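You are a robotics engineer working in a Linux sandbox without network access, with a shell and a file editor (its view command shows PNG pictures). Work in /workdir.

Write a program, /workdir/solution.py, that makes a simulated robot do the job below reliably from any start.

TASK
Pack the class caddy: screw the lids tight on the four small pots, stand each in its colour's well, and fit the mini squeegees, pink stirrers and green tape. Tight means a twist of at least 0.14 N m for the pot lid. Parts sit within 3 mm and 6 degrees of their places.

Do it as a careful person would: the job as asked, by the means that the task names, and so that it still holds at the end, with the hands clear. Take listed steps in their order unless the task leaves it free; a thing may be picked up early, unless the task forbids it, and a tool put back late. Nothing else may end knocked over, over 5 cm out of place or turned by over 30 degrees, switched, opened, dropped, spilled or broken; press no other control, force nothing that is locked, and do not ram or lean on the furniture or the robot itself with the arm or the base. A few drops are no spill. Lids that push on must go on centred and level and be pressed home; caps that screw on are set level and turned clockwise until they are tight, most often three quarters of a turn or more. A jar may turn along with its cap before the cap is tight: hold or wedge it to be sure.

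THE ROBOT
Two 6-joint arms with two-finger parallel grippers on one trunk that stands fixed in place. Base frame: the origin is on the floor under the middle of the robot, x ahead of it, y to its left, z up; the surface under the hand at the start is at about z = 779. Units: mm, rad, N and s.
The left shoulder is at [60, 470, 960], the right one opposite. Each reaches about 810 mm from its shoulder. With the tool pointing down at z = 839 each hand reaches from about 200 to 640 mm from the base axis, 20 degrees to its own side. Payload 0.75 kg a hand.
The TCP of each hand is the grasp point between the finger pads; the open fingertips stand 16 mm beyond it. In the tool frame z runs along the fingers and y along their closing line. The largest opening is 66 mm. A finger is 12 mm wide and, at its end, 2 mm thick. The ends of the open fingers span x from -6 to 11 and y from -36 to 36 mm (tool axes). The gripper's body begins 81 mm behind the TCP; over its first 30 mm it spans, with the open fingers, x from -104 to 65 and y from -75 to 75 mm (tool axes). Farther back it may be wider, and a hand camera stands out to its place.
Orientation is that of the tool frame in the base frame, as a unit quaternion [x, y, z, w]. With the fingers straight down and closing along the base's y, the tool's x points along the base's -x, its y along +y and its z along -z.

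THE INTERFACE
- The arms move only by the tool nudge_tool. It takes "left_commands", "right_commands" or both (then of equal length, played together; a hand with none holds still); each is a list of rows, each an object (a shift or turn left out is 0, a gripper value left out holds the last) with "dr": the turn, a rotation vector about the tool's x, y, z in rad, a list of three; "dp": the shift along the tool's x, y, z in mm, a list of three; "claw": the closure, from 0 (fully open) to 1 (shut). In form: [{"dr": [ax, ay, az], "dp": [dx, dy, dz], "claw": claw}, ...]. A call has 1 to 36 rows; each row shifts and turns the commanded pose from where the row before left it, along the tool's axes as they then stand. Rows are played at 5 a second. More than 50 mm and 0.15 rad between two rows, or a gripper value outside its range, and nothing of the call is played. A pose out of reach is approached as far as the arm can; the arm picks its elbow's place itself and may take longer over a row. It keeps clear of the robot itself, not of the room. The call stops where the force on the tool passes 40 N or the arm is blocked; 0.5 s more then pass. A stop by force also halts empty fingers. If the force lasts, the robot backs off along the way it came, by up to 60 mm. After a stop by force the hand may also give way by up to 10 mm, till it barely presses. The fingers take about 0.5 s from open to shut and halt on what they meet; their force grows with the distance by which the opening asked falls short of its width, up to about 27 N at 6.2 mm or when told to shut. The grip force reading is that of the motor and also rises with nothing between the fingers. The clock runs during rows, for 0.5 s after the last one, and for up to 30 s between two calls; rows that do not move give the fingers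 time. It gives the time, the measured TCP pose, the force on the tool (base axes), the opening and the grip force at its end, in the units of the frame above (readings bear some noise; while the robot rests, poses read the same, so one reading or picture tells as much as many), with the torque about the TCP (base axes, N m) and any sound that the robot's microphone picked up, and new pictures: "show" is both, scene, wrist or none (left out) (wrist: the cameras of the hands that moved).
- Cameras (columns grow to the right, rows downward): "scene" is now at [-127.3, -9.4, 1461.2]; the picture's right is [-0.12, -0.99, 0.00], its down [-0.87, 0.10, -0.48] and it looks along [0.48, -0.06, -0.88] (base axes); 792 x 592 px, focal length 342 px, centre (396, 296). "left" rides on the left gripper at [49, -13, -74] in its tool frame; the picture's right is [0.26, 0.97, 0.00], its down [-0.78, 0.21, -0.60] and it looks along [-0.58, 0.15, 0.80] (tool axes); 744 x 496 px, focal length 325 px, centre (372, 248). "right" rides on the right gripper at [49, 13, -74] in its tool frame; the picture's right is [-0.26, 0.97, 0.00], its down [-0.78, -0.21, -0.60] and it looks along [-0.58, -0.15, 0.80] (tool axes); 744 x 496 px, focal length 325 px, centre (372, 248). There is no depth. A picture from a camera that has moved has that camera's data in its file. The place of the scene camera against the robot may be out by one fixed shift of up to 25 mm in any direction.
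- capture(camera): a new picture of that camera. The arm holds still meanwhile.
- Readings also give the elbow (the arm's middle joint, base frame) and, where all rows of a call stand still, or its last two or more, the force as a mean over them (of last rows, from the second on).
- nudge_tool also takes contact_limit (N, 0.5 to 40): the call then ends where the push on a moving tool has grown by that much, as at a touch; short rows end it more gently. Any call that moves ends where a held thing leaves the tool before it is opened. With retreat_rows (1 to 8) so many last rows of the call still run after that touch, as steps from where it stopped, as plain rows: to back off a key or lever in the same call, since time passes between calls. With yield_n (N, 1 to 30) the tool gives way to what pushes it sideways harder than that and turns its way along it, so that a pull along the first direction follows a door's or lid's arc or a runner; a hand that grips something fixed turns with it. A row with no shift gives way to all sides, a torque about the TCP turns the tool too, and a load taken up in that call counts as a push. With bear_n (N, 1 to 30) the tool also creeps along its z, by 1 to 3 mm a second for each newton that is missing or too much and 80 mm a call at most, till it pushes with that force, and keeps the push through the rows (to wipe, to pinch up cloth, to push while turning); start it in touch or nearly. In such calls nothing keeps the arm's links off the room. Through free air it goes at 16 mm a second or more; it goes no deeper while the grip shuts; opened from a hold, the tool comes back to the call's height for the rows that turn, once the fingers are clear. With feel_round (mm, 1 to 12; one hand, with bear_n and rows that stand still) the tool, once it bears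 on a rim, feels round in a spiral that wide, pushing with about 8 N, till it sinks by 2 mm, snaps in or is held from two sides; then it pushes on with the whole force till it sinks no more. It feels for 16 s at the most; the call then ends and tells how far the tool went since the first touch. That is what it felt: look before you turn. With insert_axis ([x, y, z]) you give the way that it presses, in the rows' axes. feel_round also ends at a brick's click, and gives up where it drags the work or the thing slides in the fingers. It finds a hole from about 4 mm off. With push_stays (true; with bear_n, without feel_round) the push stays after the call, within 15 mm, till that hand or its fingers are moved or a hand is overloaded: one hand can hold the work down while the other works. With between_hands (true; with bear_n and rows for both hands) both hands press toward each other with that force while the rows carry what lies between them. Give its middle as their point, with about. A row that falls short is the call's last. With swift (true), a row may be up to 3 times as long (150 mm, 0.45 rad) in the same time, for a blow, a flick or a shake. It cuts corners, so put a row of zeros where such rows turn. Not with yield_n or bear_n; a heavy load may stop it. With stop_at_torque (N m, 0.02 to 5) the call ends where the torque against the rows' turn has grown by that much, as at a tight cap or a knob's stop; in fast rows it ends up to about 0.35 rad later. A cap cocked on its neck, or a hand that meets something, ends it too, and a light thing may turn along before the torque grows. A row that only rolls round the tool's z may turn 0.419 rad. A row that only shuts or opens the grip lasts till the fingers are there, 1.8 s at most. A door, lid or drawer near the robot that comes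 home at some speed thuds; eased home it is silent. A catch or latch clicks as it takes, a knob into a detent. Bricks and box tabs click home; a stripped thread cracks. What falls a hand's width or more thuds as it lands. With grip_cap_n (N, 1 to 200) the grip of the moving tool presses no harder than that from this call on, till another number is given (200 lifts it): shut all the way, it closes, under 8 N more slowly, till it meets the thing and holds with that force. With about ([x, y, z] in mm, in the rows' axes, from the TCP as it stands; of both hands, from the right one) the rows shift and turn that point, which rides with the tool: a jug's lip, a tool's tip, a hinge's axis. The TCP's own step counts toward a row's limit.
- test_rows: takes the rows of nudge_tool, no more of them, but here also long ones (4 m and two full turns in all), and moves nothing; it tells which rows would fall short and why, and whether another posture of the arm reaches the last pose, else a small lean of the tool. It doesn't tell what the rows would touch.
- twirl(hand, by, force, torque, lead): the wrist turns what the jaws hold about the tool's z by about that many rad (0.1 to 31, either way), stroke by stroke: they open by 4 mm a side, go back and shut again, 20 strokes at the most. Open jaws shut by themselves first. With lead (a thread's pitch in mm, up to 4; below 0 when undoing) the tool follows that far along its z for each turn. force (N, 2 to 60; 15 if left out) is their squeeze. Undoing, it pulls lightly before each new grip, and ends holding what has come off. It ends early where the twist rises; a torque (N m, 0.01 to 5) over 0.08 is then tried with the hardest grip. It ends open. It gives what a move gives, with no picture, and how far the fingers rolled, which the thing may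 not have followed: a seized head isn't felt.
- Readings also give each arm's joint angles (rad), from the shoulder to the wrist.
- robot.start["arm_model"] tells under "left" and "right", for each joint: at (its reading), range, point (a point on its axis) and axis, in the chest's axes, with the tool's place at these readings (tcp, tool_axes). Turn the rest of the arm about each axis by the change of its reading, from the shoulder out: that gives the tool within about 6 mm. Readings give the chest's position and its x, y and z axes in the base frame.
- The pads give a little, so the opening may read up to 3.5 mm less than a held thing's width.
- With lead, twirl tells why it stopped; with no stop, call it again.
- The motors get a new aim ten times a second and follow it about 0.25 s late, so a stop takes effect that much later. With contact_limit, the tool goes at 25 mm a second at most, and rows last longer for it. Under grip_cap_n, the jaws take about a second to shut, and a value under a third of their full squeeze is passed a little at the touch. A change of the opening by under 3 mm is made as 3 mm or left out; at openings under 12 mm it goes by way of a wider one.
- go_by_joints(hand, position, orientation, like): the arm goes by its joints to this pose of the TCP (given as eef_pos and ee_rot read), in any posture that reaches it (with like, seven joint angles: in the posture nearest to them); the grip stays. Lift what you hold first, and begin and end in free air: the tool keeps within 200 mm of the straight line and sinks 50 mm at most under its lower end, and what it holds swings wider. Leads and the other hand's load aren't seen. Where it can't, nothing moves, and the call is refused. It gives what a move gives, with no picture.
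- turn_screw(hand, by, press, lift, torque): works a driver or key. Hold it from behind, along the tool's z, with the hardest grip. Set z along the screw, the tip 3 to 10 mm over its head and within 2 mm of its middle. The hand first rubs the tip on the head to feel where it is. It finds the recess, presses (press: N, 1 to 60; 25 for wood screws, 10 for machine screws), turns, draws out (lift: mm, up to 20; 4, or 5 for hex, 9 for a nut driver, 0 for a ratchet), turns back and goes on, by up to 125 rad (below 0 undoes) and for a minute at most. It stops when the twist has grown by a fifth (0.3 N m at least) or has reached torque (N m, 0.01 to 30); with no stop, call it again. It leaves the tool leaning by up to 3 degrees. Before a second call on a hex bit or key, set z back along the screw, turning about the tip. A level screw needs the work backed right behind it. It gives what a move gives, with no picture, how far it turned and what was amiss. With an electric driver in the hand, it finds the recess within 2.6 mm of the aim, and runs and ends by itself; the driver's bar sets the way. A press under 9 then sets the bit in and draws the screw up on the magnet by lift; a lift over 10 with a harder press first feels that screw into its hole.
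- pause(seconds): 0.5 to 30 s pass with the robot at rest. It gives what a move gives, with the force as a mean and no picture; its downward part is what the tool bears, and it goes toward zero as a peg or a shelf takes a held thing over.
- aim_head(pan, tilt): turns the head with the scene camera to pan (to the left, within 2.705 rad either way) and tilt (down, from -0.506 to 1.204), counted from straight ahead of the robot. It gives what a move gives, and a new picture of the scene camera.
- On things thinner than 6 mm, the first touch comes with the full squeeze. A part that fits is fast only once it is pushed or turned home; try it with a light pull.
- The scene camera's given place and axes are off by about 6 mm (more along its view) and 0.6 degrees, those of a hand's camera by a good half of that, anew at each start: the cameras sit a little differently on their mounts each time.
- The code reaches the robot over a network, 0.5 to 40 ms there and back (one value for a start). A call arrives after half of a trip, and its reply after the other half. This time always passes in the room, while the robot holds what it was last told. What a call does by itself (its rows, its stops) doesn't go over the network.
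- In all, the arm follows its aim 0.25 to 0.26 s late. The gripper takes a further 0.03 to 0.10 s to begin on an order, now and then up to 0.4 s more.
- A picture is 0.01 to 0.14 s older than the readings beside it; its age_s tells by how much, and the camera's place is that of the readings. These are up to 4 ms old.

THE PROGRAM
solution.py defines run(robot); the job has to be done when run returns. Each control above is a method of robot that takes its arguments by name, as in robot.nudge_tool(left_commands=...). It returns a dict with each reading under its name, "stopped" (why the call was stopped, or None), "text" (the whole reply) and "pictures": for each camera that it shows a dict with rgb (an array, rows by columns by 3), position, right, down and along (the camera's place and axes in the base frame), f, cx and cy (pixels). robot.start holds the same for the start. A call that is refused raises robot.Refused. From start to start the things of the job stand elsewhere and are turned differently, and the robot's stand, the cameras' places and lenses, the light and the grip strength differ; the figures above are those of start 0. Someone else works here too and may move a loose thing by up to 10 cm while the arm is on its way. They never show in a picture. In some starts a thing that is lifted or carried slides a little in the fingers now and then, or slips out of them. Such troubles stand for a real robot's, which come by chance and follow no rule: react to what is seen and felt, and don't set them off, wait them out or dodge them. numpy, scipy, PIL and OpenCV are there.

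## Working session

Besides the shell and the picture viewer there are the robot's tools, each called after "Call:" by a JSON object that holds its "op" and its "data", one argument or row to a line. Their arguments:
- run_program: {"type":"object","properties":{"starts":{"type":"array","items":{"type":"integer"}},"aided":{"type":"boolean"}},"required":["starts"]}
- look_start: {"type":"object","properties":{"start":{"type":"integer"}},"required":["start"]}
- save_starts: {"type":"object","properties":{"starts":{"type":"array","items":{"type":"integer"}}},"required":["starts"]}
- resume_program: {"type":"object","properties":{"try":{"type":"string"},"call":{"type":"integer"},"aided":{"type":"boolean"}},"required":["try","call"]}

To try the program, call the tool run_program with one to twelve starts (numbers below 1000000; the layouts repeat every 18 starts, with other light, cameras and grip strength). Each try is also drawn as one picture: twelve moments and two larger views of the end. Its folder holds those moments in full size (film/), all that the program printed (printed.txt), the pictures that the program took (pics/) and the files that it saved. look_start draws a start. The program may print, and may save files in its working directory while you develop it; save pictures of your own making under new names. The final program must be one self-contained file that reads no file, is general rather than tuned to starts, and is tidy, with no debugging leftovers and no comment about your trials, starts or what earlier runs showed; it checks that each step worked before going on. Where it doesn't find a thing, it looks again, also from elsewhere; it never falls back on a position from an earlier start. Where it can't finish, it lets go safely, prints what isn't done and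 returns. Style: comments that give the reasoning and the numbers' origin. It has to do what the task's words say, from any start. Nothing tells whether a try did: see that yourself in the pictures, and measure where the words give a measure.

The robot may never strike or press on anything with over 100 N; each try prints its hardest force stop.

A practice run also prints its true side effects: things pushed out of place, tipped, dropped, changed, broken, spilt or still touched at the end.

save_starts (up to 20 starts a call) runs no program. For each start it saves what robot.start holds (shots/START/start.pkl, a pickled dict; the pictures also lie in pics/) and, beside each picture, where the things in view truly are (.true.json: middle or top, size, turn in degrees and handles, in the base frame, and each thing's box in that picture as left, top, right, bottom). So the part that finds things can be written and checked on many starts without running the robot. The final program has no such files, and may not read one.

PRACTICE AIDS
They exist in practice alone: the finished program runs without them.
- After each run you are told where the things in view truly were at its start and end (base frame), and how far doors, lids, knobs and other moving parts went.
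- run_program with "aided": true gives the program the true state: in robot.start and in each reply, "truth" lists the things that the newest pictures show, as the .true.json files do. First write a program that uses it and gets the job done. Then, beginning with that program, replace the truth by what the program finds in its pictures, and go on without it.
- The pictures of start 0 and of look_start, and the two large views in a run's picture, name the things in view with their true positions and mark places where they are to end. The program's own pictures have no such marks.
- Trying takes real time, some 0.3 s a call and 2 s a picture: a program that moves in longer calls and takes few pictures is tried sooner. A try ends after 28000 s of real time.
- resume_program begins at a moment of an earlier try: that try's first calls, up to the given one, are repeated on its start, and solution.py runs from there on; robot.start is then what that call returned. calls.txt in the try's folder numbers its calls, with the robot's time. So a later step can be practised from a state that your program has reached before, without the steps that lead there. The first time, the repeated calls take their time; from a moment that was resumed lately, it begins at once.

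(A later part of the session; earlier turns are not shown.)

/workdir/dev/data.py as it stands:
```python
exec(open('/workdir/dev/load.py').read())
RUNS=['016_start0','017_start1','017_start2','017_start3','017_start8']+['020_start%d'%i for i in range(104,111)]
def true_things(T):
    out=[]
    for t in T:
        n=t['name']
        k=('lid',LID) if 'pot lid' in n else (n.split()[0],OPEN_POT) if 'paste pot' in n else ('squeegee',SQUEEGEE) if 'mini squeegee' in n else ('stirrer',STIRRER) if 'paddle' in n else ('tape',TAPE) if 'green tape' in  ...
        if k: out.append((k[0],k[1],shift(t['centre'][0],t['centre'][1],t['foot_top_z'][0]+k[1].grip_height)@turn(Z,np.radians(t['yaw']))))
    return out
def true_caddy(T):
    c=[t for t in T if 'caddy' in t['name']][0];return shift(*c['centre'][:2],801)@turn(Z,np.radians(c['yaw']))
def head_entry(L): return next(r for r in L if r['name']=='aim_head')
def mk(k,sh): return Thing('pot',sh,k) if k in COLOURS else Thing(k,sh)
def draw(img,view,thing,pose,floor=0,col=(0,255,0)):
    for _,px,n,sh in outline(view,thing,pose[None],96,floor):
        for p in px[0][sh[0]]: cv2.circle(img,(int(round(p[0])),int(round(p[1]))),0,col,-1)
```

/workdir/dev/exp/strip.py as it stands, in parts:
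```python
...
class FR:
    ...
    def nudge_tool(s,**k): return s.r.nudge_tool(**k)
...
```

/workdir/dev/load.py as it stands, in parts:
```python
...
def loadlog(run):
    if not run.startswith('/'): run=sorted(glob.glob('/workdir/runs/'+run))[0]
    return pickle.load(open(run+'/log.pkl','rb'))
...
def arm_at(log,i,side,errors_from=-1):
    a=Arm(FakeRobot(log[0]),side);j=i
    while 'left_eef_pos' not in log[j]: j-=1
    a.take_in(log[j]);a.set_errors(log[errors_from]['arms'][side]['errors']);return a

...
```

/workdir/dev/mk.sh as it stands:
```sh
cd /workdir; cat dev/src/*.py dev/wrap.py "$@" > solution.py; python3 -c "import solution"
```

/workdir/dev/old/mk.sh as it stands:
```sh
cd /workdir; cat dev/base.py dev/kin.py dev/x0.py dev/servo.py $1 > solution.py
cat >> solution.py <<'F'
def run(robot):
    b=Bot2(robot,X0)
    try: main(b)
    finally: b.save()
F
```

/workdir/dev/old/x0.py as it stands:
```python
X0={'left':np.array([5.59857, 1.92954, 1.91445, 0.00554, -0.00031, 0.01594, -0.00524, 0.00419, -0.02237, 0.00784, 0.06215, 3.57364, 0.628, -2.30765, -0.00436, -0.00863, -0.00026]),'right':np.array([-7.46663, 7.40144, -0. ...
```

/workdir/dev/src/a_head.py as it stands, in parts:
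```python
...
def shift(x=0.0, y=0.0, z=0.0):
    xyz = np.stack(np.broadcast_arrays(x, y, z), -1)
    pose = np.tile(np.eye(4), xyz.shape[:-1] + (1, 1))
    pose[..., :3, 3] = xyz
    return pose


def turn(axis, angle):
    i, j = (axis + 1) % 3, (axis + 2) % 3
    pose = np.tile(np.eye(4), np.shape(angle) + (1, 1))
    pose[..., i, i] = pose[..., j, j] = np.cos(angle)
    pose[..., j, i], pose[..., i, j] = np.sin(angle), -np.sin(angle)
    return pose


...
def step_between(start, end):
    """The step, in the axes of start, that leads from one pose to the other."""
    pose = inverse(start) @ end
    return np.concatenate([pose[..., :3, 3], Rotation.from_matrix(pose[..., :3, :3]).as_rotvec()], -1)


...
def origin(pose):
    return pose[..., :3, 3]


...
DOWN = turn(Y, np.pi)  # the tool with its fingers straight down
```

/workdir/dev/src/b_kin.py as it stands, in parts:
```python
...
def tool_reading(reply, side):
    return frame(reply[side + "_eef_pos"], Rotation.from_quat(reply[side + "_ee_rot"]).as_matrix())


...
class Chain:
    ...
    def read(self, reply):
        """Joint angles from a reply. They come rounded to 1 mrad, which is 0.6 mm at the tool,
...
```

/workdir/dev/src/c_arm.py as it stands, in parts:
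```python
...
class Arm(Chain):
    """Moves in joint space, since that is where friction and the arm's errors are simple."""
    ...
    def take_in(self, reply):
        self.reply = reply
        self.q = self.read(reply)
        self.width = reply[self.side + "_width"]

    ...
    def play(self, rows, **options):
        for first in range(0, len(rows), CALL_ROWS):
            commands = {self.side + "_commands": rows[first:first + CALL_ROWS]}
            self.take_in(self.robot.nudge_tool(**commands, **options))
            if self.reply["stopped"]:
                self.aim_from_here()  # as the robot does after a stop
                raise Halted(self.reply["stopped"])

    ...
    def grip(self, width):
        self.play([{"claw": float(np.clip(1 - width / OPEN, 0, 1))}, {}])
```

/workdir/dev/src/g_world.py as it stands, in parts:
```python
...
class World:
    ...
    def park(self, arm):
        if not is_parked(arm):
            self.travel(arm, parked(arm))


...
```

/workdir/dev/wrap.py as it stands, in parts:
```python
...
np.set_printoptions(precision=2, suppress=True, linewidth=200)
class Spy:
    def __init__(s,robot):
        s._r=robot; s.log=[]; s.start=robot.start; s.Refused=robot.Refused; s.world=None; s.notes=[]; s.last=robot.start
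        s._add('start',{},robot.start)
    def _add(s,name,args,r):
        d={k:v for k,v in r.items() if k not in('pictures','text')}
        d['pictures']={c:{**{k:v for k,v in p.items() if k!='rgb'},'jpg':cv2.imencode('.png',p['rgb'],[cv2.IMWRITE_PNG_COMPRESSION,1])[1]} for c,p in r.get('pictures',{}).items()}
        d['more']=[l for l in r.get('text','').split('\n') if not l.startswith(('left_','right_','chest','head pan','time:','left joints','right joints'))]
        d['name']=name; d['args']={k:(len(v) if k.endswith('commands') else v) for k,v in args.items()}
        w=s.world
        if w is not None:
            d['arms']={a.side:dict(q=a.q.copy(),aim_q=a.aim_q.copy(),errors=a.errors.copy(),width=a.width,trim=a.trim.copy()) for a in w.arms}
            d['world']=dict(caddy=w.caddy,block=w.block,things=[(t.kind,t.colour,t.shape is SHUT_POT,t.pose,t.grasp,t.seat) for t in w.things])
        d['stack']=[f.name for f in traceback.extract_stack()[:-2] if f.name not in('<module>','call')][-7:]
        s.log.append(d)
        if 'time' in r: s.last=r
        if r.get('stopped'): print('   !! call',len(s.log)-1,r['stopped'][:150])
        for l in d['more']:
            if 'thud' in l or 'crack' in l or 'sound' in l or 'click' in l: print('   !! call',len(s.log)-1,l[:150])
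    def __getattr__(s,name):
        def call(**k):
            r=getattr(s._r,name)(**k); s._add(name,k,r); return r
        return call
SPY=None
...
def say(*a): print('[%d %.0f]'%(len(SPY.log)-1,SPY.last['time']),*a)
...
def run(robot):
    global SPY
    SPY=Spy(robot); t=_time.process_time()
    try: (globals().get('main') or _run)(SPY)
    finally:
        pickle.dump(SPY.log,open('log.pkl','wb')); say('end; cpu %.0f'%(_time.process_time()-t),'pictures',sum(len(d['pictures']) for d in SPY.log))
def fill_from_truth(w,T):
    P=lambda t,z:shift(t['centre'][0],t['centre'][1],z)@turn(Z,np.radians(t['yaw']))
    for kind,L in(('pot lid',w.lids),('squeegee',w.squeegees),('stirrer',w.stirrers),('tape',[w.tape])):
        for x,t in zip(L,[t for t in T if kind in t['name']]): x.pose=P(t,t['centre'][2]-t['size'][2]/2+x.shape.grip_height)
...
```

Call:
{"op": "run_program", "data": {
  "starts": [18,19,20],
  "aided": true
}}

```text
start 18: the program ran to its end; ended at 1644 s after 1351 calls; force stops 0; side effects: none; picture: runs/025_start18/film.png
truly, at the start (base frame, mm): class caddy middle [438.0, 44.0, 800.0], turned -97.0 degrees; red paste pot middle [280.0, 167.0, 797.0], turned 171.0 degrees; yellow paste pot middle [415.0, 285.0, 797.0], turned -96.0 degrees; white paste pot middle [312.0, 288.0, 797.0], turned -155.0 degrees; blue paste pot middle [489.0, 253.0, 797.0], turned -1.0 degrees; mini squeegee middle [400.0, -193.0, 810.0], turned -100.0 degrees; paddle stirrer middle [390.0, -249.0, 826.0], turned -100.0 degrees; mini squeegee middle [449.0, -202.0, 810.0], turned -100.0 degrees; paddle stirrer middle [439.0, -258.0, 826.0], turned -100.0 degrees; green tape roll middle [266.0, -225.0, 786.0], turned -122.0 degrees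; pot lid middle [281.0, 90.0, 785.0], turned -164.0 degrees; pot lid middle [219.0, -5.0, 785.0], turned -126.0 degrees; pot lid middle [235.0, 234.0, 785.0], turned 173.0 degrees; pot lid middle [279.0, -95.0, 785.0], turned -61.0 degrees; drying block middle [421.0, -221.0, 793.0], turned -100.0 degrees; backing sheet middle [672.0, 110.0, 779.0], its own corners [[522.0, 340.0, 779.0], [522.0, -120.0, 779.0], [822.0, -120.0, 779.0], [822.0, 340.0, 779.0]], 100% lying open
truly, at the end (base frame, mm): class caddy middle [438.0, 44.0, 800.0], turned -97.0 degrees; red paste pot middle [229.0, 1.0, 797.0], turned -154.0 degrees; yellow paste pot middle [252.0, 96.0, 797.0], turned -75.0 degrees; white paste pot middle [312.0, 288.0, 797.0], turned -155.0 degrees; blue paste pot middle [489.0, 253.0, 797.0], turned -1.0 degrees; mini squeegee middle [319.0, 202.0, 783.0], turned 179.0 degrees; paddle stirrer middle [465.0, -63.0, 829.0], turned 82.0 degrees; mini squeegee middle [449.0, -201.0, 810.0], turned -102.0 degrees; paddle stirrer middle [468.0, -27.0, 828.0], turned -96.0 degrees; green tape roll middle [475.0, 25.0, 808.0], turned 81.0 degrees; pot lid middle [252.0, 96.0, 812.0], turned -74.0 degrees; pot lid middle [229.0, 1.0, 812.0], turned -47.0 degrees; pot lid middle [235.0, 234.0, 785.0], turned 173.0 degrees; pot lid middle [279.0, -95.0, 785.0], turned -61.0 degrees; drying block middle [419.0, -219.0, 793.0], turned -102.0 degrees; screen transfer middle [703.0, -450.0, 789.0], its own corners [[556.0, -222.0, 789.0], [556.0, -679.0, 789.0], [850.0, -679.0, 789.0], [850.0, -222.0, 789.0]], 99% lying open
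 in its well
stand the white pot in its well: its lid is not tight
[1164 1431] SETBACK []
[1166 1433] stand the blue pot in its well
stand the blue pot in its well: its lid is not tight
[1167 1434] SETBACK []
[1169 1435] stand the blue pot in its well
stand the blue pot in its well: its lid is not tight
[1170 1436] SETBACK []
[1172 1438] stand the blue pot in its well
stand the blue pot in its well: its lid is not tight
[1173 1439] SETBACK []
[1175 1441] stand the blue pot in its well
stand the blue pot in its well: its lid is not tight
[1176 1442] SETBACK []
[1178 1444] stand the blue pot in its well
stand the blue pot in its well: its lid is not tight
[1179 1445] SETBACK []
[1181 1446] fit squeegee 1
fit squeegee 1: the fingers met something on their way to the squeegee
[1193 1459] SETBACK ['__init__', 'bring', 'pick']
[1197 1463] fit squeegee 1
fit squeegee 1: the fingers met something on their way to the squeegee
[1210 1479] SETBACK ['__init__', 'bring', 'pick']
[1214 1483] fit squeegee 1
fit squeegee 1: the fingers met something on their way to the squeegee
[1227 1499] SETBACK ['__init__', 'bring', 'pick']
[1231 1502] fit squeegee 1
fit squeegee 1: the fingers met something on their way to the squeegee
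[1244 1518] SETBACK ['__init__', 'bring', 'pick']
[1248 1522] fit squeegee 1
fit squeegee 1: the fingers met something on their way to the squeegee
[1261 1538] SETBACK ['__init__', 'bring', 'pick']
[1265 1541] fit squeegee 2
fit squeegee 2: the fingers met something on their way to the squeegee
[1278 1558] SETBACK ['__init__', 'bring', 'pick']
[1282 1561] fit squeegee 2
fit squeegee 2: the fingers met something on their way to the squeegee
[1295 1578] SETBACK ['__init__', 'bring', 'pick']
[1299 1581] fit squeegee 2
fit squeegee 2: the fingers met something on their way to the squeegee
[1312 1598] SETBACK ['__init__', 'bring', 'pick']
[1316 1601] fit squeegee 2
fit squeegee 2: the fingers met something on their way to the squeegee
[1329 1617] SETBACK ['__init__', 'bring', 'pick']
[1333 1621] fit squeegee 2
fit squeegee 2: the fingers met something on their way to the squeegee
[1346 1637] SETBACK ['__init__', 'bring', 'pick']
Not done: tighten a lid on the white pot
Not done: tighten a lid on the blue pot
Not done: stand the red pot in its well
Not done: stand the yellow pot in its well
Not done: stand the white pot in its well
Not done: stand the blue pot in its well
Not done: fit squeegee 1
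Not done: fit squeegee 2
[1351 1644] end; cpu 118 pictures 191

start 19: the program ran to its end; ended at 1089 s after 865 calls; force stops 0; side effects: kit stirrer1 on the floor; picture: runs/025_start19/film.png
truly, at the start (base frame, mm): class caddy middle [465.0, -65.0, 800.0], turned -90.0 degrees; red paste pot middle [334.0, 108.0, 797.0], turned -61.0 degrees; yellow paste pot middle [480.0, 191.0, 797.0], turned -166.0 degrees; white paste pot middle [347.0, 184.0, 797.0], turned 91.0 degrees; blue paste pot middle [461.0, 118.0, 797.0], turned -71.0 degrees; mini squeegee middle [383.0, -259.0, 810.0], turned -94.0 degrees; paddle stirrer middle [379.0, -316.0, 826.0], turned -94.0 degrees; mini squeegee middle [433.0, -263.0, 810.0], turned -94.0 degrees; paddle stirrer middle [428.0, -320.0, 826.0], turned -94.0 degrees; green tape roll middle [547.0, -300.0, 787.0], turned 97.0 degrees; pot lid middle [315.0, 6.0, 785.0], turned 123.0 degrees; pot lid middle [331.0, -161.0, 785.0], turned -115.0 degrees; pot lid middle [305.0, -301.0, 785.0], turned 82.0 degrees; pot lid middle [449.0, -395.0, 785.0], turned -136.0 degrees; drying block middle [406.0, -285.0, 793.0], turned -94.0 degrees
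truly, at the end (base frame, mm): class caddy middle [466.0, -66.0, 800.0], turned -90.0 degrees; red paste pot middle [438.0, 23.0, 804.0], turned 44.0 degrees; yellow paste pot middle [437.0, -35.0, 804.0], turned 12.0 degrees; white paste pot middle [437.0, -96.0, 804.0], turned -145.0 degrees; blue paste pot middle [438.0, -155.0, 804.0], turned -32.0 degrees; mini squeegee middle [506.0, 30.0, 812.0], turned -90.0 degrees; paddle stirrer middle [503.0, -133.0, 828.0], turned -89.0 degrees; mini squeegee middle [506.0, -21.0, 812.0], turned 90.0 degrees; green tape roll middle [503.0, -81.0, 808.0], turned 66.0 degrees; pot lid middle [438.0, 23.0, 819.0], turned -98.0 degrees; pot lid middle [437.0, -35.0, 819.0], turned -103.0 degrees; pot lid middle [437.0, -96.0, 819.0], turned 23.0 degrees; pot lid middle [438.0, -155.0, 819.0], turned 151.0 degrees; drying block middle [404.0, -287.0, 793.0], turned -94.0 degrees

[637 858] fit stirrer 1
[662 884]   hover [ 0.16 -0.32  2.37] down [ 0.54  0.53 -2.89] weave [ 0.21 -2.43 -7.13] home [ -0.92  -1.78 -17.05] lean 0.03
[665 886]   seat [-0.02  0.16 -1.28  0.01 -0.01  0.02] 0.78
[665 886] fit stirrer 2
[694 914]   caddy fit 0.0 0
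fit stirrer 2: the caddy is not where it was seen
[694 914] SETBACK ['run', 'push_home', 'look', 'sight_caddy']
[697 917] fit stirrer 2
[708 930]   hover [-0.16  1.91  2.3 ] lean -0.05
[719 937]   caddy fit 0.2 9
fit stirrer 2: the caddy is not where it was seen
[719 937] SETBACK ['run', 'push_home', 'look', 'sight_caddy']
[722 940] fit stirrer 2
[733 952]   hover [-1.82 -0.21  0.95] lean -0.01
[739 956]   caddy fit 0.0 0
fit stirrer 2: the caddy is not where it was seen
[739 956] SETBACK ['run', 'enter', 'look', 'sight_caddy']
[742 958] fit stirrer 2
[753 971]   hover [-1.44  2.15  3.85] lean -0.01
[765 981]   caddy fit 0.16666666666666666 9
fit stirrer 2: the caddy is not where it was seen
[765 981] SETBACK ['run', 'push_home', 'look', 'sight_caddy']
[768 984] fit stirrer 2
[779 996]   caddy fit 0.20634920634920634 13
fit stirrer 2: the caddy is not where it was seen
[779 996] SETBACK ['run', 'enter', 'look', 'sight_caddy']
[782 999] fit the tape
   !! call 792 heard: thud, thud, thud, thud
[822 1040]   caddy fit 0.0 0
fit the tape: the caddy is not where it was seen
[822 1040] SETBACK ['run', 'push_home', 'look', 'sight_caddy']
[825 1043] fit the tape
[838 1063]   hover [0.65 1.4  2.74] lean -0.29
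[845 1067]   hover [0.23 0.02 2.82] down [-0.15 -0.87 -6.07] home [ -0.45  -0.87 -20.29] lean -0.31
[848 1070]   seat [ 0.29 -0.28  0.08 -0.    0.01  0.  ] 1.00
[848 1070] fit stirrer 2
fit stirrer 2: no grip takes the stirrer to its place
[851 1076] SETBACK ['__init__', 'easiest', 'easiest', '__init__', 'best_route']
[853 1078] fit stirrer 2
fit stirrer 2: no grip takes the stirrer to its place
[854 1079] SETBACK ['__init__', 'easiest', 'easiest', '__init__', 'best_route']
[856 1081] fit stirrer 2
fit stirrer 2: no grip takes the stirrer to its place
[857 1082] SETBACK ['__init__', 'easiest', 'easiest', '__init__', 'best_route']
[859 1083] fit stirrer 2
fit stirrer 2: no grip takes the stirrer to its place
[860 1084] SETBACK ['__init__', 'easiest', 'easiest', '__init__', 'best_route']
[862 1086] fit stirrer 2
fit stirrer 2: no grip takes the stirrer to its place
[863 1087] SETBACK ['__init__', 'easiest', 'easiest', '__init__', 'best_route']
Not done: fit stirrer 2
[865 1089] end; cpu 53 pictures 137

start 20: the program ran to its end; ended at 1166 s after 846 calls; force stops 0; side effects: none; picture: runs/025_start20/film.png
truly, at the start (base frame, mm): class caddy middle [540.0, 21.0, 800.0], turned -85.0 degrees; red paste pot middle [421.0, 46.0, 797.0], turned -177.0 degrees; yellow paste pot middle [583.0, 302.0, 797.0], turned -30.0 degrees; white paste pot middle [436.0, 270.0, 797.0], turned 74.0 degrees; blue paste pot middle [546.0, 225.0, 797.0], turned -104.0 degrees; mini squeegee middle [485.0, -153.0, 810.0], turned -90.0 degrees; paddle stirrer middle [485.0, -210.0, 826.0], turned -90.0 degrees; mini squeegee middle [535.0, -153.0, 810.0], turned -90.0 degrees; paddle stirrer middle [535.0, -210.0, 826.0], turned -90.0 degrees; green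 tape roll middle [462.0, -286.0, 786.0], turned -60.0 degrees; pot lid middle [323.0, 82.0, 785.0], turned -29.0 degrees; pot lid middle [407.0, 192.0, 785.0], turned -20.0 degrees; pot lid middle [369.0, -44.0, 785.0], turned -91.0 degrees; pot lid middle [367.0, -207.0, 785.0], turned 177.0 degrees; drying block middle [510.0, -177.0, 793.0], turned -90.0 degrees
truly, at the end (base frame, mm): class caddy middle [540.0, 20.0, 800.0], turned -86.0 degrees; red paste pot middle [506.0, 107.0, 804.0], turned -88.0 degrees; yellow paste pot middle [510.0, 47.0, 804.0], turned -15.0 degrees; white paste pot middle [514.0, -11.0, 804.0], turned 43.0 degrees; blue paste pot middle [519.0, -71.0, 804.0], turned -50.0 degrees; mini squeegee middle [573.0, 118.0, 812.0], turned -86.0 degrees; paddle stirrer middle [363.0, -219.0, 781.0], turned -69.0 degrees; mini squeegee middle [577.0, 67.0, 812.0], turned -86.0 degrees; paddle stirrer middle [586.0, -45.0, 828.0], turned -86.0 degrees; green tape roll middle [579.0, 6.0, 808.0], turned 158.0 degrees; pot lid middle [510.0, 47.0, 819.0], turned 56.0 degrees; pot lid middle [506.0, 107.0, 819.0], turned 89.0 degrees; pot lid middle [514.0, -11.0, 819.0], turned 47.0 degrees; pot lid middle [519.0, -71.0, 819.0], turned -52.0 degrees; drying block middle [511.0, -176.0, 793.0], turned -91.0 degrees
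  0.15  4.85] down [-3.15 -0.36 -0.48] weave [-3.66 -2.59 -0.28] lean 0.71
[657 949]   hover [-0.96  0.13  4.9 ] down [-0.32 -0.23 -4.17] home [ -0.84   0.2  -14.78] lean 0.74
[660 952]   seat [ 0.68  1.15  0.68 -0.01 -0.01 -0.01] 0.78
[660 952] fit stirrer 1
[683 976]   hover [ 1.27 -1.39  8.62] lean 0.65
[695 986]   hover [-0.63 -0.42  4.31] down [ 0.07 -1.27 -1.76] weave [ 0.43 -0.88 -6.55] home [  0.16  -2.02 -12.78] lean 0.62
[698 988]   seat [-0.28  0.54 -1.26  0.03 -0.   -0.02] 0.97
[698 988] fit stirrer 2
[719 1011]   caddy fit 0.0 0
fit stirrer 2: the caddy is not where it was seen
[719 1011] SETBACK ['run', 'enter', 'look', 'sight_caddy']
[722 1014] fit stirrer 2
[733 1027]   caddy fit 0.0 0
fit stirrer 2: the caddy is not where it was seen
[733 1027] SETBACK ['run', 'enter', 'look', 'sight_caddy']
[736 1030] fit stirrer 2
[747 1045]   caddy fit 0.0 0
fit stirrer 2: the caddy is not where it was seen
[747 1045] SETBACK ['run', 'push_home', 'look', 'sight_caddy']
[750 1048] fit stirrer 2
[761 1062]   caddy fit 0.1346153846153846 7
fit stirrer 2: the caddy is not where it was seen
[761 1062] SETBACK ['run', 'enter', 'look', 'sight_caddy']
[764 1065] fit stirrer 2
[779 1083]   caddy fit 0.0 0
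fit stirrer 2: the caddy is not where it was seen
[779 1083] SETBACK ['run', 'push_home', 'look', 'sight_caddy']
[782 1086] fit the tape
[814 1133]   hover [ 0.12 -0.59  6.03] down [ 3.16 -0.07 -0.66] weave [-0.6  -3.25 -2.21] lean 0.64
[826 1144]   hover [-0.37  0.08  3.93] down [-0.16 -0.4  -1.78] weave [-0.66 -2.26 -5.31] home [ -0.69  -0.79 -17.84] lean 0.72
[829 1146]   seat [ 1.13  0.11 -0.29  0.    0.   -0.  ] 0.62
[829 1146] fit stirrer 2
fit stirrer 2: no grip takes the stirrer to its place
[832 1152] SETBACK ['__init__', 'easiest', 'easiest', '__init__', 'best_route']
[834 1154] fit stirrer 2
fit stirrer 2: no grip takes the stirrer to its place
[835 1156] SETBACK ['__init__', 'easiest', 'easiest', '__init__', 'best_route']
[837 1157] fit stirrer 2
fit stirrer 2: no grip takes the stirrer to its place
[838 1158] SETBACK ['__init__', 'easiest', 'easiest', '__init__', 'best_route']
[840 1160] fit stirrer 2
fit stirrer 2: no grip takes the stirrer to its place
[841 1161] SETBACK ['__init__', 'easiest', 'easiest', '__init__', 'best_route']
[843 1163] fit stirrer 2
fit stirrer 2: no grip takes the stirrer to its place
[844 1164] SETBACK ['__init__', 'easiest', 'easiest', '__init__', 'best_route']
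Not done: fit stirrer 2
[846 1166] end; cpu 58 pictures 139
```

```bash
cd /workdir; python3 - <<'E'
p='dev/wrap.py';s=open(p).read()
s=s.replace("class Spy:","import builtins\n_notes=[]\ndef print(*a): _notes.append(' '.join(map(str,a)))\nclass Spy:")
s=s.replace("'pictures',sum(len(d['pictures']) for d in SPY.log))","'pictures',sum(len(d['pictures']) for d in SPY.log))\n        open('notes.txt','w').write('\\n'.join(_notes)+'\\n'); builtins.print('setbacks',sum('SETBACK' in n for n in _notes),'not done',sum('Not done' in n for n in _notes))")
open(p,'w').write(s)
E
awk '!s[substr($0,index($0,"]")+1)]++' runs/025_start18/printed.txt | cut -c1-220 | head -70
```

```text
[58 118] tighten a lid on the red pot
[81 147]   set [ 0.82 -1.31  1.7 ] grasp [ 0.84  0.1  11.24] -0.02
[87 162]   sank 2.7
[107 197]   twists [0.12 0.02 0.12 0.12 0.23 0.3 ] friction -0.02
[118 214] tighten a lid on the yellow pot
[140 243]   set [ 0.76 -0.46  1.66] grasp [ 0.6   0.14 11.27] -0.01
[146 258]   sank 2.2
[164 289]   twists [0.34] friction -0.00
[174 305] tighten a lid on the white pot
tighten a lid on the white pot: the fingers met something on their way to the lid
[182 316] SETBACK ['set_lid', 'bring', 'pick']
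[254 391] tighten a lid on the blue pot
tighten a lid on the blue pot: the fingers met something on their way to the lid
[339 481] stand the red pot in its well
stand the red pot in its well: the fingers met something on their way to the red pot
[352 497] SETBACK ['__init__', 'bring', 'pick']
[424 584] stand the yellow pot in its well
stand the yellow pot in its well: the fingers met something on their way to the yellow pot
[509 681] stand the white pot in its well
stand the white pot in its well: its lid is not tight
[511 685] SETBACK []
[525 698] stand the blue pot in its well
stand the blue pot in its well: its lid is not tight
[540 712] fit squeegee 1
fit squeegee 1: the fingers met something on their way to the squeegee
[644 836] fit squeegee 2
fit squeegee 2: the fingers met something on their way to the squeegee
[729 936] fit stirrer 1
[753 959]   hover [ 0.47 -0.77  1.13] down [-0.87 -1.52 -5.9 ] home [ -0.97  -4.66 -17.93] lean 0.25
[756 962]   seat [-0.15  2.11 -2.38 -0.   -0.01  0.  ] 0.93
[756 962] fit stirrer 2
[783 992]   hover [0.11 0.29 4.66] down [ 0.47  0.13 -4.84] home [  0.06   1.39 -13.87] lean -0.10
[786 994]   seat [-0.87 -0.26 -1.84  0.   -0.   -0.01] 0.95
[786 994] fit the tape
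[806 1022]   hover [ 0.2  -0.23  3.35] down [ 0.09 -0.37 -4.68] home [  0.68   0.13 -19.71] lean -0.39
[809 1024]   seat [-0.01  0.45  0.22 -0.    0.   -0.  ] 1.00
Not done: tighten a lid on the white pot
Not done: tighten a lid on the blue pot
Not done: stand the red pot in its well
Not done: stand the yellow pot in its well
Not done: stand the white pot in its well
Not done: stand the blue pot in its well
Not done: fit squeegee 1
Not done: fit squeegee 2
[1351 1644] end; cpu 118 pictures 191
```

```bash
cd /workdir; head -60 runs/025_start19/printed.txt | cut -c1-200; echo; head -62 runs/025_start20/printed.txt | cut -c1-200
```

```text
[59 110] tighten a lid on the red pot
[82 139]   set [ 1.1  -1.27  1.3 ] grasp [ 0.38 -0.36 11.47] -0.02
[88 154]   sank 3.5
[111 191]   twists [0.22 0.27 0.23 0.44] friction 0.06
[122 207] tighten a lid on the yellow pot
[168 265]   set [ 0.46 -1.53  1.8 ] grasp [-1.41 -0.38 11.54] -0.02
[174 280]   sank 6.8
[193 314]   twists [0.23 0.24 0.32] friction 0.00
[207 334] tighten a lid on the white pot
[254 393]   set [ 0.44 -1.22  0.46] grasp [-0.52 -0.4  10.7 ] -0.02
[260 409]   sank 3.2
[282 445]   twists [0.06 0.01 0.03 0.09 0.24 0.26 0.24 0.36] friction 0.04
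[292 461] tighten a lid on the blue pot
tighten a lid on the blue pot: the right hand missed the lid
[305 475] SETBACK ['set_lid', 'bring', 'pick']
[309 479] tighten a lid on the blue pot
[360 543]   set [ 0.57 -0.71  1.19] grasp [ 0.84 -0.45 12.91] 0.01
[366 558]   sank 4.9
[385 592]   twists [0.3] friction -0.03
[397 609] stand the red pot in its well
[423 636]   hover [-1.27  1.99  1.61] lean 0.14
[435 646]   hover [ 0.09 -0.65  5.59] down [ 0.58  0.04 -0.99] weave [-0.23 -0.9  -5.97] home [ -0.23  -0.36 -14.38] lean 0.13
[438 649]   seat [ 0.36 -0.4   0.88  0.02  0.01 -0.  ] 0.91
[438 649] stand the yellow pot in its well
[462 676]   hover [ 0.36 -2.69  1.56] lean -0.41
[474 686]   hover [ 0.68 -0.5   4.05] down [0.35 2.87 0.71] weave [-0.56 -1.58 -5.29] home [  0.23  -0.17 -13.94] lean -0.42
[477 689]   seat [-0.49 -0.7   0.55 -0.01 -0.   -0.01] 1.00
[477 689] stand the white pot in its well
[501 718]   hover [-1.7  -0.33  2.32] lean -0.67
[506 723]   hover [ 0.1  -0.28  3.42] down [ 0.91 -0.11 -1.26] weave [ 0.84  0.47 -2.95] lean -0.67
[514 728]   hover [ 0.36 -3.    0.98] lean -0.68
[525 735]   hover [-0.43 -0.84  2.01] down [ 0.43 -0.47 -7.21] home [  0.25   1.43 -13.21] lean -0.63
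[528 738]   seat [-0.02 -0.14  1.59  0.   -0.   -0.  ] 0.72
[528 738] stand the blue pot in its well
[557 768]   hover [ 0.02 -0.03  3.79] down [ 0.74 -0.18 -6.4 ] home [  0.35  -0.69 -13.94] lean -0.02
[560 770]   seat [-0.4  -0.28  1.38 -0.01  0.01 -0.  ] 0.89
[560 770] fit squeegee 1
[583 797]   hover [ 0.1  -1.59  5.74] lean 0.65
[593 806]   hover [ 0.   -0.87  5.95] down [ 1.12 -1.04  0.51] weave [ 1.67 -1.98 -2.69] lean 0.65
[605 816]   hover [ 0.65 -0.35  3.74] down [ 0.4   0.7  -2.53] weave [ 1.24 -2.38 -3.17] home [  0.82  -0.93 -13.44] lean 0.68
[608 818]   seat [-0.49  1.02  1.04  0.    0.02  0.02] 0.75
[608 818] fit squeegee 2
[634 855]   hover [0.3  0.33 3.91] down [-0.25 -0.21 -7.08] home [ -0.03  -0.68 -14.18] lean 0.45
[637 858]   seat [ 0.64  1.05  2.35 -0.    0.01  0.02] 0.73
[637 858] fit stirrer 1
[662 884]   hover [ 0.16 -0.32  2.37] down [ 0.54  0.53 -2.89] weave [ 0.21 -2.43 -7.13] home [ -0.92  -1.78 -17.05] lean 0.03
[665 886]   seat [-0.02  0.16 -1.28  0.01 -0.01  0.02] 0.78
[665 886] fit stirrer 2
[694 914]   caddy fit 0.0 0
fit stirrer 2: the caddy is not where it was seen
[694 914] SETBACK ['run', 'push_home', 'look', 'sight_caddy']
[697 917] fit stirrer 2
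[708 930]   hover [-0.16  1.91  2.3 ] lean -0.05
[719 937]   caddy fit 0.2 9
fit stirrer 2: the caddy is not where it was seen
[719 937] SETBACK ['run', 'push_home', 'look', 'sight_caddy']
[722 940] fit stirrer 2
[733 952]   hover [-1.82 -0.21  0.95] lean -0.01
[739 956]   caddy fit 0.0 0
fit stirrer 2: the caddy is not where it was seen

[58 118] tighten a lid on the red pot
[80 145]   set [ 0.72 -0.92  1.53] grasp [-0.09 -0.13 11.2 ] -0.02
[86 161]   sank 3.8
[102 190]   twists [0.3] friction 0.06
[113 208] tighten a lid on the yellow pot
[137 239]   set [ 1.38 -0.07  1.65] grasp [ 0.45 -0.23 11.1 ] -0.02
[143 254]   sank 5.0
[163 287]   twists [0.27 0.26 0.37] friction 0.07
[174 303] tighten a lid on the white pot
[215 357]   set [ 1.19 -0.57  0.73] grasp [-0.91 -0.13 11.52] -0.00
[221 372]   sank 2.9
[239 404]   twists [0.27 0.3 ] friction 0.04
[251 424] tighten a lid on the blue pot
[296 493]   set [ 1.15 -0.51  1.26] grasp [ 0.42 -0.18 11.36] -0.01
[302 508]   sank 4.4
[323 543]   twists [0.25 0.26 0.3 ] friction 0.06
[336 562] stand the red pot in its well
[361 588]   hover [ 0.09 -1.26  4.54] down [ 0.39 -1.83 -0.11] weave [-0.17 -0.62 -6.76] home [ -0.1    0.04 -14.21] lean 0.13
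[364 591]   seat [ 0.24  0.05  0.5   0.01 -0.01  0.  ] 0.84
[364 591] stand the yellow pot in its well
[390 619]   hover [ 0.11 -0.13  2.93] down [ 0.57 -0.46 -0.89] weave [ 0.21 -1.2  -0.76] lean 0.26
[400 626]   hover [-0.62 -0.31  2.88] down [-0.05 -0.07 -3.3 ] home [  0.77  -0.57 -14.66] lean 0.25
[403 628]   seat [ 0.35 -0.04  0.57  0.02  0.   -0.  ] 0.92
[403 628] stand the white pot in its well
   !! call 414 stopped in row 5 (right hand): the held thing left the tool; the commanded pose is now the measured one
stand the white pot in its well: stopped in row 5 (right hand): the held thing left the tool; the commanded pose is now the measured one
[414 644] SETBACK ['run', 'travel', 'follow', 'send', 'play']
[418 648] stand the white pot in its well
stand the white pot in its well: the right arm has no free way
[430 666] SETBACK ['run', 'travel']
[433 669] stand the white pot in its well
[447 684]   hover [ 0.06 -0.37  3.04] down [ 0.56 -0.08 -3.32] home [  0.54   0.07 -14.12] lean 0.40
[450 687]   seat [-0.16 -0.91  0.77  0.01  0.    0.  ] 0.95
[450 687] stand the blue pot in its well
[480 717]   hover [ 0.09 -0.17  2.74] down [ 0.07  0.38 -4.05] home [  0.41   0.11 -13.99] lean 0.28
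[483 720]   seat [-0.51 -0.06  1.2  -0.   -0.   -0.01] 0.95
[483 720] fit squeegee 1
[530 792]   hover [-0.64  0.74  3.34] down [-2.86 -0.31  0.01] weave [-4.   -2.56  0.15] lean 0.73
[541 799]   hover [-1.02  0.69  3.02] down [-0.1  -0.32 -4.07] home [  0.61   0.41 -14.96] lean 0.77
[544 802]   seat [-0.56  0.44  0.97 -0.01 -0.01 -0.01] 0.78
[544 802] fit squeegee 2
[596 879]   caddy fit 0.0 0
fit squeegee 2: the caddy is not where it was seen
[596 879] SETBACK ['run', 'enter', 'look', 'sight_caddy']
[599 882] fit squeegee 2
[612 899]   caddy fit 0.0 0
fit squeegee 2: the caddy is not where it was seen
[612 899] SETBACK ['run', 'enter', 'look', 'sight_caddy']
[615 902] fit squeegee 2
[628 919]   caddy fit 0.35135135135135137 13
fit squeegee 2: the caddy is not where it was seen
[628 919] SETBACK ['run', 'enter', 'look', 'sight_caddy']
[631 922] fit squeegee 2
[646 942]   hover [-0.64  0.15  4.85] down [-3.15 -0.36 -0.48] weave [-3.66 -2.59 -0.28] lean 0.71
[657 949]   hover [-0.96  0.13  4.9 ] down [-0.32 -0.23 -4.17] home [ -0.84   0.2  -14.78] lean 0.74
[660 952]   seat [ 0.68  1.15  0.68 -0.01 -0.01 -0.01] 0.78
[660 952] fit stirrer 1
[683 976]   hover [ 1.27 -1.39  8.62] lean 0.65
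[695 986]   hover [-0.63 -0.42  4.31] down [ 0.07 -1.27 -1.76] weave [ 0.43 -0.88 -6.55] home [  0.16  -2.02 -12.78] lean 0.62
[698 988]   seat [-0.28  0.54 -1.26  0.03 -0.   -0.02] 0.97
[698 988] fit stirrer 2
[719 1011]   caddy fit 0.0 0
```

```bash
cd /workdir; cat > dev/trace.py <<'E'
# trace.py run a b : calibrated tool pose, aim lead, force
exec(open('/workdir/dev/load.py').read())
L=loadlog(sys.argv[1])
for i in range(int(sys.argv[2]),int(sys.argv[3])+1):
    r=L[i];sides=[k[:-9] for k in r['args'] if k.endswith('commands')]
    if not sides: print(i,r['name'],'.'.join(r['stack'][-3:]));continue
    s=sides[0];a=arm_at(L,i,s);n=L[min(i+1,len(L)-1)]['arms'][s];aq=r['arms'][s]['aim_q']
    print(i,s[0],'.'.join(r['stack'][-5:-2])[-24:],r['args'][s+'_commands'],origin(a.pose).round(1),'lead',((aq-a.q)*1000).round().astype(int),'F',np.array(r[s+'_force']).round().astype(int),'w',a.width)
E
python3 dev/trace.py 025_start18 175 183; python3 dev/trace.py 025_start18 124 132;python3 dev/trace.py 025_start18 343 353; python3 dev/see.py 025_start18 175-200,340-352,545-556 0.6
```

```text
175 l park.travel.follow 11 [ 367.2  409.1 1070.6] lead [ -6 -16  -9  15   1  -2] F [ 1 -1 -7] w 51.5
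176 aim_head attempt.update.head_view
177 l set_lid.bring.pick 2 [ 367.4  409.7 1071.4] lead [ -9 -14  -8  16   0 -15] F [ 2 -1 -4] w 65.5
178 l pick.travel.follow 9 [241.  230.5 845.1] lead [-4  8 11  0 -7 -6] F [ 1 -1  6] w 65.5
179 capture bring.pick.hand_view
180 l pick.slide.follow 2 [237.4 231.7 817.7] lead [ -1  13  11   1 -11  -5] F [ 1 -1  5] w 65.5
181 l settle.slide.follow 1 [237.3 232.6 815.2] lead [ 1 13  6  0  1 -7] F [ 2 -2  4] w 65.5
182 l pick.slide.follow 2 [237.7 232.4 804.6] lead [ -5  33  12   4 -27  -6] F [ 1 -1  5] w 65.5
183 l run.work.attempt 1 [237.4 232.8 804.4] lead [ -5  33  11   4 -26  -6] F [ 2 -2  6] w 65.5
124 l pick.slide.follow 2 [283.   88.5 817.7] lead [  2   8  13   3 -14  -1] F [ 1 -3  4] w 65.2
125 l settle.slide.follow 1 [283.   88.4 816.5] lead [ -4   8  14   3 -12  -7] F [ 2 -2  5] w 65.2
126 l settle.slide.follow 1 [282.2  88.7 815.2] lead [ -3   7  13   3 -11  -7] F [ 3 -2  3] w 65.2
127 l pick.slide.follow 2 [282.1  89.1 797.8] lead [ -3   9  11   3 -10  -7] F [ 2 -2  4] w 65.2
128 l set_lid.bring.pick 2 [282.2  89.6 796.9] lead [ -3   7  11  -1 -10  -2] F [ 2 -3  8] w 44.2
129 l pick.slide.follow 1 [282.4  89.2 813.8] lead [ -3 -21  -4  -1  -2  -1] F [ 0  0 -6] w 44.2
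130 l set_lid.travel.follow 2 [282.5  89.1 860.6] lead [ -3 -22  -4  -2  -2   3] F [ 0  0 -7] w 44.2
131 l set_lid.travel.follow 29 [387.8 309.6 859.9] lead [  0 -20  12  11  -6  -9] F [11 -5 -4] w 44.2
132 l set_lid.travel.follow 1 [387.8 308.1 845.2] lead [-1  6 12 16 -4 -9] F [ 2 -1  4] w 44.2
343 l pick.travel.follow 15 [228.3  -0.4 887.7] lead [  1  37  13  -6 -49  -3] F [-5 12  0] w 65.5
344 capture bring.pick.hand_view
345 l pick.slide.follow 4 [232.8  -0.1 858.6] lead [ -1  36  31   2 -53  -3] F [ 1 -3  4] w 65.5
346 l settle.slide.follow 2 [230.9   2.9 849.8] lead [ -6  41  22  -5 -47  -3] F [0 0 4] w 65.5
347 l settle.slide.follow 1 [230.5   2.7 849.5] lead [ -6  40  22  -6 -45  -2] F [ 0 -2  3] w 65.5
348 l settle.slide.follow 1 [229.7   2.8 849.1] lead [ -5  41  20  -7 -45  -1] F [ 1 -2  4] w 65.5
349 l settle.slide.follow 1 [230.3  -0.4 851.4] lead [ -5  40   4  -5 -43  -2] F [-2  8  1] w 65.5
350 l settle.slide.follow 1 [230.6   2.2 849.3] lead [  0  40  22  -1 -43  -2] F [0 0 2] w 65.5
351 l settle.slide.follow 1 [231.1   3.4 848.3] lead [ -1  39  21 -10 -45  -2] F [ 0 -3  3] w 65.5
352 l pick.slide.follow 2 [230.    2.6 832.7] lead [ -5  43  21 -10 -48  -6] F [ 2 -2  4] w 65.5
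353 l run.work.attempt 1 [229.9   2.6 832.4] lead [ -5  43  21 -10 -48  -6] F [ 2 -2  5] w 65.5
```

View /tmp/ov.png

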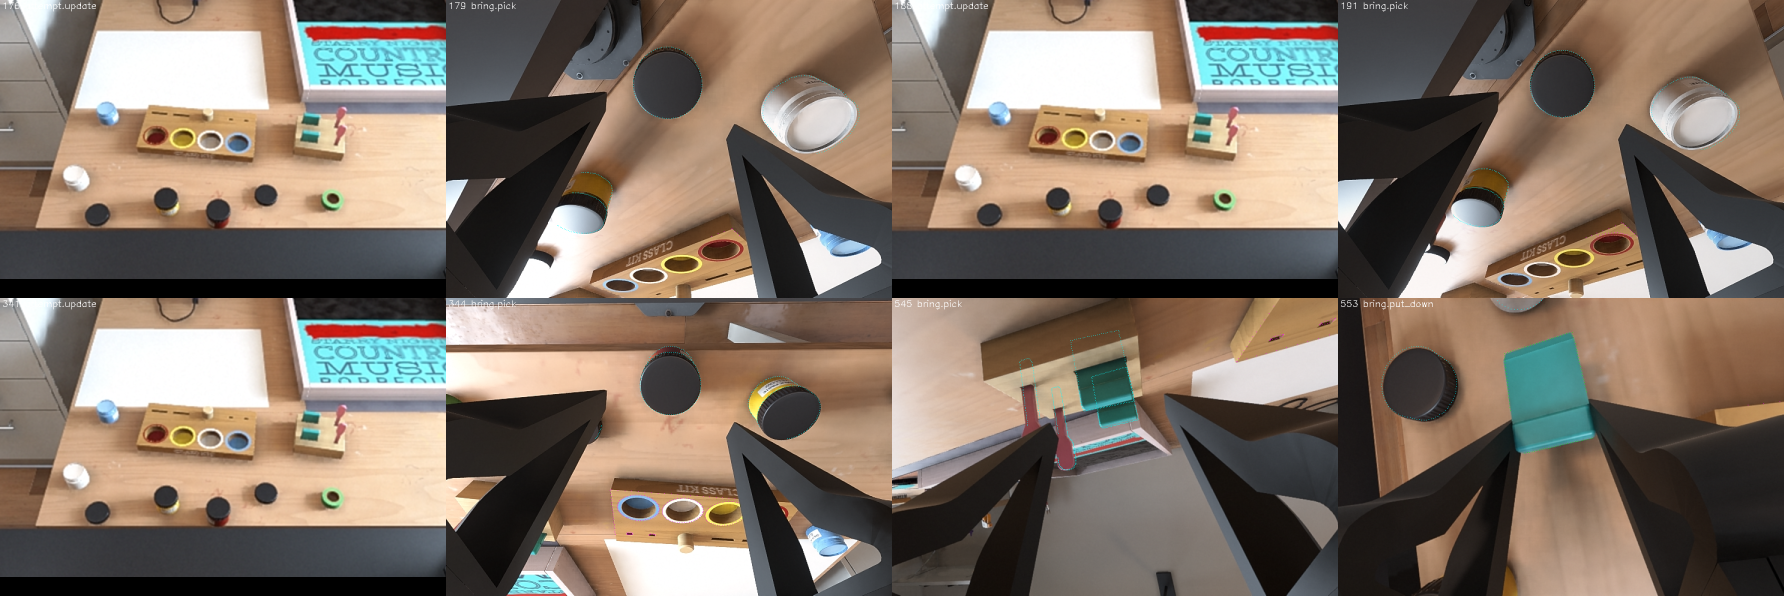

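```bash
cd /workdir; python3 - <<'E'
import pickle,collections,re
for run in '025_start18','025_start19','025_start20':
    L=pickle.load(open('runs/%s/log.pkl'%run,'rb'))
    c=collections.defaultdict(list)
    for i,r in enumerate(L):
        for m in r['more']: c[re.sub(r'[-\d.]+','#',m)[:200]].append(i)
    for k,v in c.items(): print(run,len(v),v[:6],[m for m in L[v[0]]['more'] if re.sub(r'[-\d.]+','#',m)[:200]==k][0][:300])
    print(sorted(L[182].keys()))
E
```

```text
025_start18 101 [5, 9, 11, 15, 19, 23] taken
025_start18 3 [182, 199, 216] left hand out of reach, approached as far as the arm can: row 2 (row 2: the arm would meet the robot's body; short by 7.0 mm and 0.0 rad)
['args', 'arms', 'chest axes', 'chest position', 'head pan, tilt', 'left hand out of reach, approached as far as the arm can', "left joints allow a turn about the tool's z of", 'left_ee_rot', 'left_eef_pos', 'left_elbow', 'left_force', 'left_ft_torque', 'left_grip_force', 'left_joint angles', 'left_width', 'more', 'name', 'pictures', 'right_ee_rot', 'right_eef_pos', 'right_elbow', 'right_force', 'right_ft_torque', 'right_grip_force', 'right_joint angles', 'right_width', 'stack', 'stopped', 'time', 'truth', 'world']
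025_start19 108 [5, 9, 11, 15, 19, 23] taken
025_start19 1 [792] heard: thud, thud, thud, thud
['args', 'arms', 'chest axes', 'chest position', 'head pan, tilt', "left joints allow a turn about the tool's z of", 'left_ee_rot', 'left_eef_pos', 'left_elbow', 'left_force', 'left_ft_torque', 'left_grip_force', 'left_joint angles', 'left_width', 'more', 'name', 'pictures', 'right_ee_rot', 'right_eef_pos', 'right_elbow', 'right_force', 'right_ft_torque', 'right_grip_force', 'right_joint angles', 'right_width', 'stack', 'stopped', 'time', 'truth', 'world']
025_start20 107 [5, 10, 14, 18, 23, 27] taken
025_start20 1 [414] stopped in row 5 (right hand): the held thing left the tool; the commanded pose is now the measured one
['args', 'arms', 'chest axes', 'chest position', 'head pan, tilt', 'left_ee_rot', 'left_eef_pos', 'left_elbow', 'left_force', 'left_ft_torque', 'left_grip_force', 'left_joint angles', 'left_width', 'more', 'name', 'pictures', "right joints allow a turn about the tool's z of", 'right_ee_rot', 'right_eef_pos', 'right_elbow', 'right_force', 'right_ft_torque', 'right_grip_force', 'right_joint angles', 'right_width', 'stack', 'stopped', 'time', 'truth', 'world']
```

```bash
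cd /workdir; cat > dev/exp/keep.py <<'E'
import re
def main(robot):
    arms=[Arm(robot,s) for s in('left','right')];w=World(arms)
    for a in arms: w.park(a)
    a=arms[0];out=[]
    def row(p,q): 
        s=step_between(p,q);return {'dp':s[:3].tolist(),'dr':s[3:].tolist()}
    def probe(x,y,yaw,tilt=0,az=0,low=770):
        R=turn(Z,az)@turn(Y,tilt)@turn(Z,yaw-az)@DOWN
        top=shift(x,y,930)@R;bot=shift(x,y,low)@R
        r=robot.test_rows(left_commands=[row(a.aim,top),row(top,bot)])
        out.append((x,y,yaw,tilt,az,a.width,r['text']))
    for x in (170,190,210,230,250):
        for yaw in np.radians(np.arange(-180,180,30)): probe(x,232,yaw)
    for y in (0,100,320,400):
        for x in (190,230):
            for yaw in np.radians([-90,0,90]): probe(x,y,yaw)
    a.grip(0)
    for x in (190,210,230):
        for yaw in np.radians([-90,-45,0,45,90]): probe(x,232,yaw)
    pickle.dump(out,open('probe.pkl','wb'))
    # resync test
    for k in range(3):
        a.robot.nudge_tool(left_commands=[{'dp':[5,-4,6],'dr':[0.02,0,0.03]}])
        r=robot.go_by_joints(hand='left',position=origin(a.aim).tolist(),orientation=Rotation.from_matrix(a.aim[:3,:3]).as_quat().tolist(),like=r['left_joint angles'] if k else a.reply['left_joint angles'])
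        a.take_in(r);say('after go',step_between(a.aim,tool_reading(r,'left')),(a.aim_q-a.q)*1000,r['stopped'])
        a.play([{}]);say('after still',step_between(a.aim,tool_reading(a.reply,'left')),(a.aim_q-a.q)*1000)
        a.play([{'dp':[0,0,0.1]},{'dp':[0,0,-0.1]}]);say('after nudge',step_between(a.aim,tool_reading(a.reply,'left')),(a.aim_q-a.q)*1000)
E
sh dev/mk.sh dev/exp/keep.py; python3 - <<'E'
import pickle
L=pickle.load(open('/workdir/runs/025_start18/log.pkl','rb'))
for i in 182,199,216: print(L[i]['left_eef_pos'],L[i]['left_ee_rot'],L[i]['left_joint angles'],L[i]['left_elbow'])
E
```

```text
[235.0, 231.6, 805.1] [0.517, 0.856, -0.012, 0.004] [0.925, 0.18, 0.0, 2.316, 0.031, 0.63, -0.188] [127.9, 379.8, 1244.0]
[234.1, 231.6, 807.0] [0.52, 0.854, -0.013, 0.006] [0.927, 0.171, 0.0, 2.321, 0.033, 0.63, -0.195] [125.9, 382.1, 1244.8]
[232.7, 233.7, 808.9] [0.518, 0.855, -0.011, 0.004] [0.927, 0.162, 0.0, 2.325, 0.03, 0.641, -0.187] [124.1, 384.1, 1246.0]
```

Call:
{"op": "run_program", "data": {
  "starts": [18],
  "aided": true
}}

```text
start 18: the program ran to its end; ended at 15 s after 114 calls; force stops 0; side effects: none; picture: runs/026_start18/film.png
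truly, at the start (base frame, mm): class caddy middle [438.0, 44.0, 800.0], turned -97.0 degrees; red paste pot middle [280.0, 167.0, 797.0], turned 171.0 degrees; yellow paste pot middle [415.0, 285.0, 797.0], turned -96.0 degrees; white paste pot middle [312.0, 288.0, 797.0], turned -155.0 degrees; blue paste pot middle [489.0, 253.0, 797.0], turned -1.0 degrees; mini squeegee middle [400.0, -193.0, 810.0], turned -100.0 degrees; paddle stirrer middle [390.0, -249.0, 826.0], turned -100.0 degrees; mini squeegee middle [449.0, -202.0, 810.0], turned -100.0 degrees; paddle stirrer middle [439.0, -258.0, 826.0], turned -100.0 degrees; green tape roll middle [266.0, -225.0, 786.0], turned -122.0 degrees; pot lid middle [281.0, 90.0, 785.0], turned -164.0 degrees; pot lid middle [219.0, -5.0, 785.0], turned -126.0 degrees; pot lid middle [235.0, 234.0, 785.0], turned 173.0 degrees; pot lid middle [279.0, -95.0, 785.0], turned -61.0 degrees; drying block middle [421.0, -221.0, 793.0], turned -100.0 degrees; backing sheet middle [672.0, 110.0, 779.0], its own corners [[522.0, 340.0, 779.0], [522.0, -120.0, 779.0], [822.0, -120.0, 779.0], [822.0, 340.0, 779.0]], 100% lying open
truly, at the end (base frame, mm): class caddy middle [438.0, 44.0, 800.0], turned -97.0 degrees; red paste pot middle [280.0, 167.0, 797.0], turned 171.0 degrees; yellow paste pot middle [415.0, 285.0, 797.0], turned -96.0 degrees; white paste pot middle [312.0, 288.0, 797.0], turned -155.0 degrees; blue paste pot middle [489.0, 253.0, 797.0], turned -1.0 degrees; mini squeegee middle [400.0, -193.0, 810.0], turned -100.0 degrees; paddle stirrer middle [390.0, -249.0, 826.0], turned -100.0 degrees; mini squeegee middle [449.0, -202.0, 810.0], turned -100.0 degrees; paddle stirrer middle [439.0, -258.0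, 826.0], turned -100.0 degrees; green tape roll middle [266.0, -225.0, 786.0], turned -122.0 degrees; pot lid middle [281.0, 90.0, 785.0], turned -164.0 degrees; pot lid middle [219.0, -5.0, 785.0], turned -126.0 degrees; pot lid middle [235.0, 234.0, 785.0], turned 173.0 degrees; pot lid middle [279.0, -95.0, 785.0], turned -61.0 degrees; drying block middle [421.0, -221.0, 793.0], turned -100.0 degrees; screen transfer middle [703.0, -450.0, 789.0], its own corners [[556.0, -222.0, 789.0], [556.0, -679.0, 789.0], [850.0, -679.0, 789.0], [850.0, -222.0, 789.0]], 99% lying open
setbacks 0 not done 0
```

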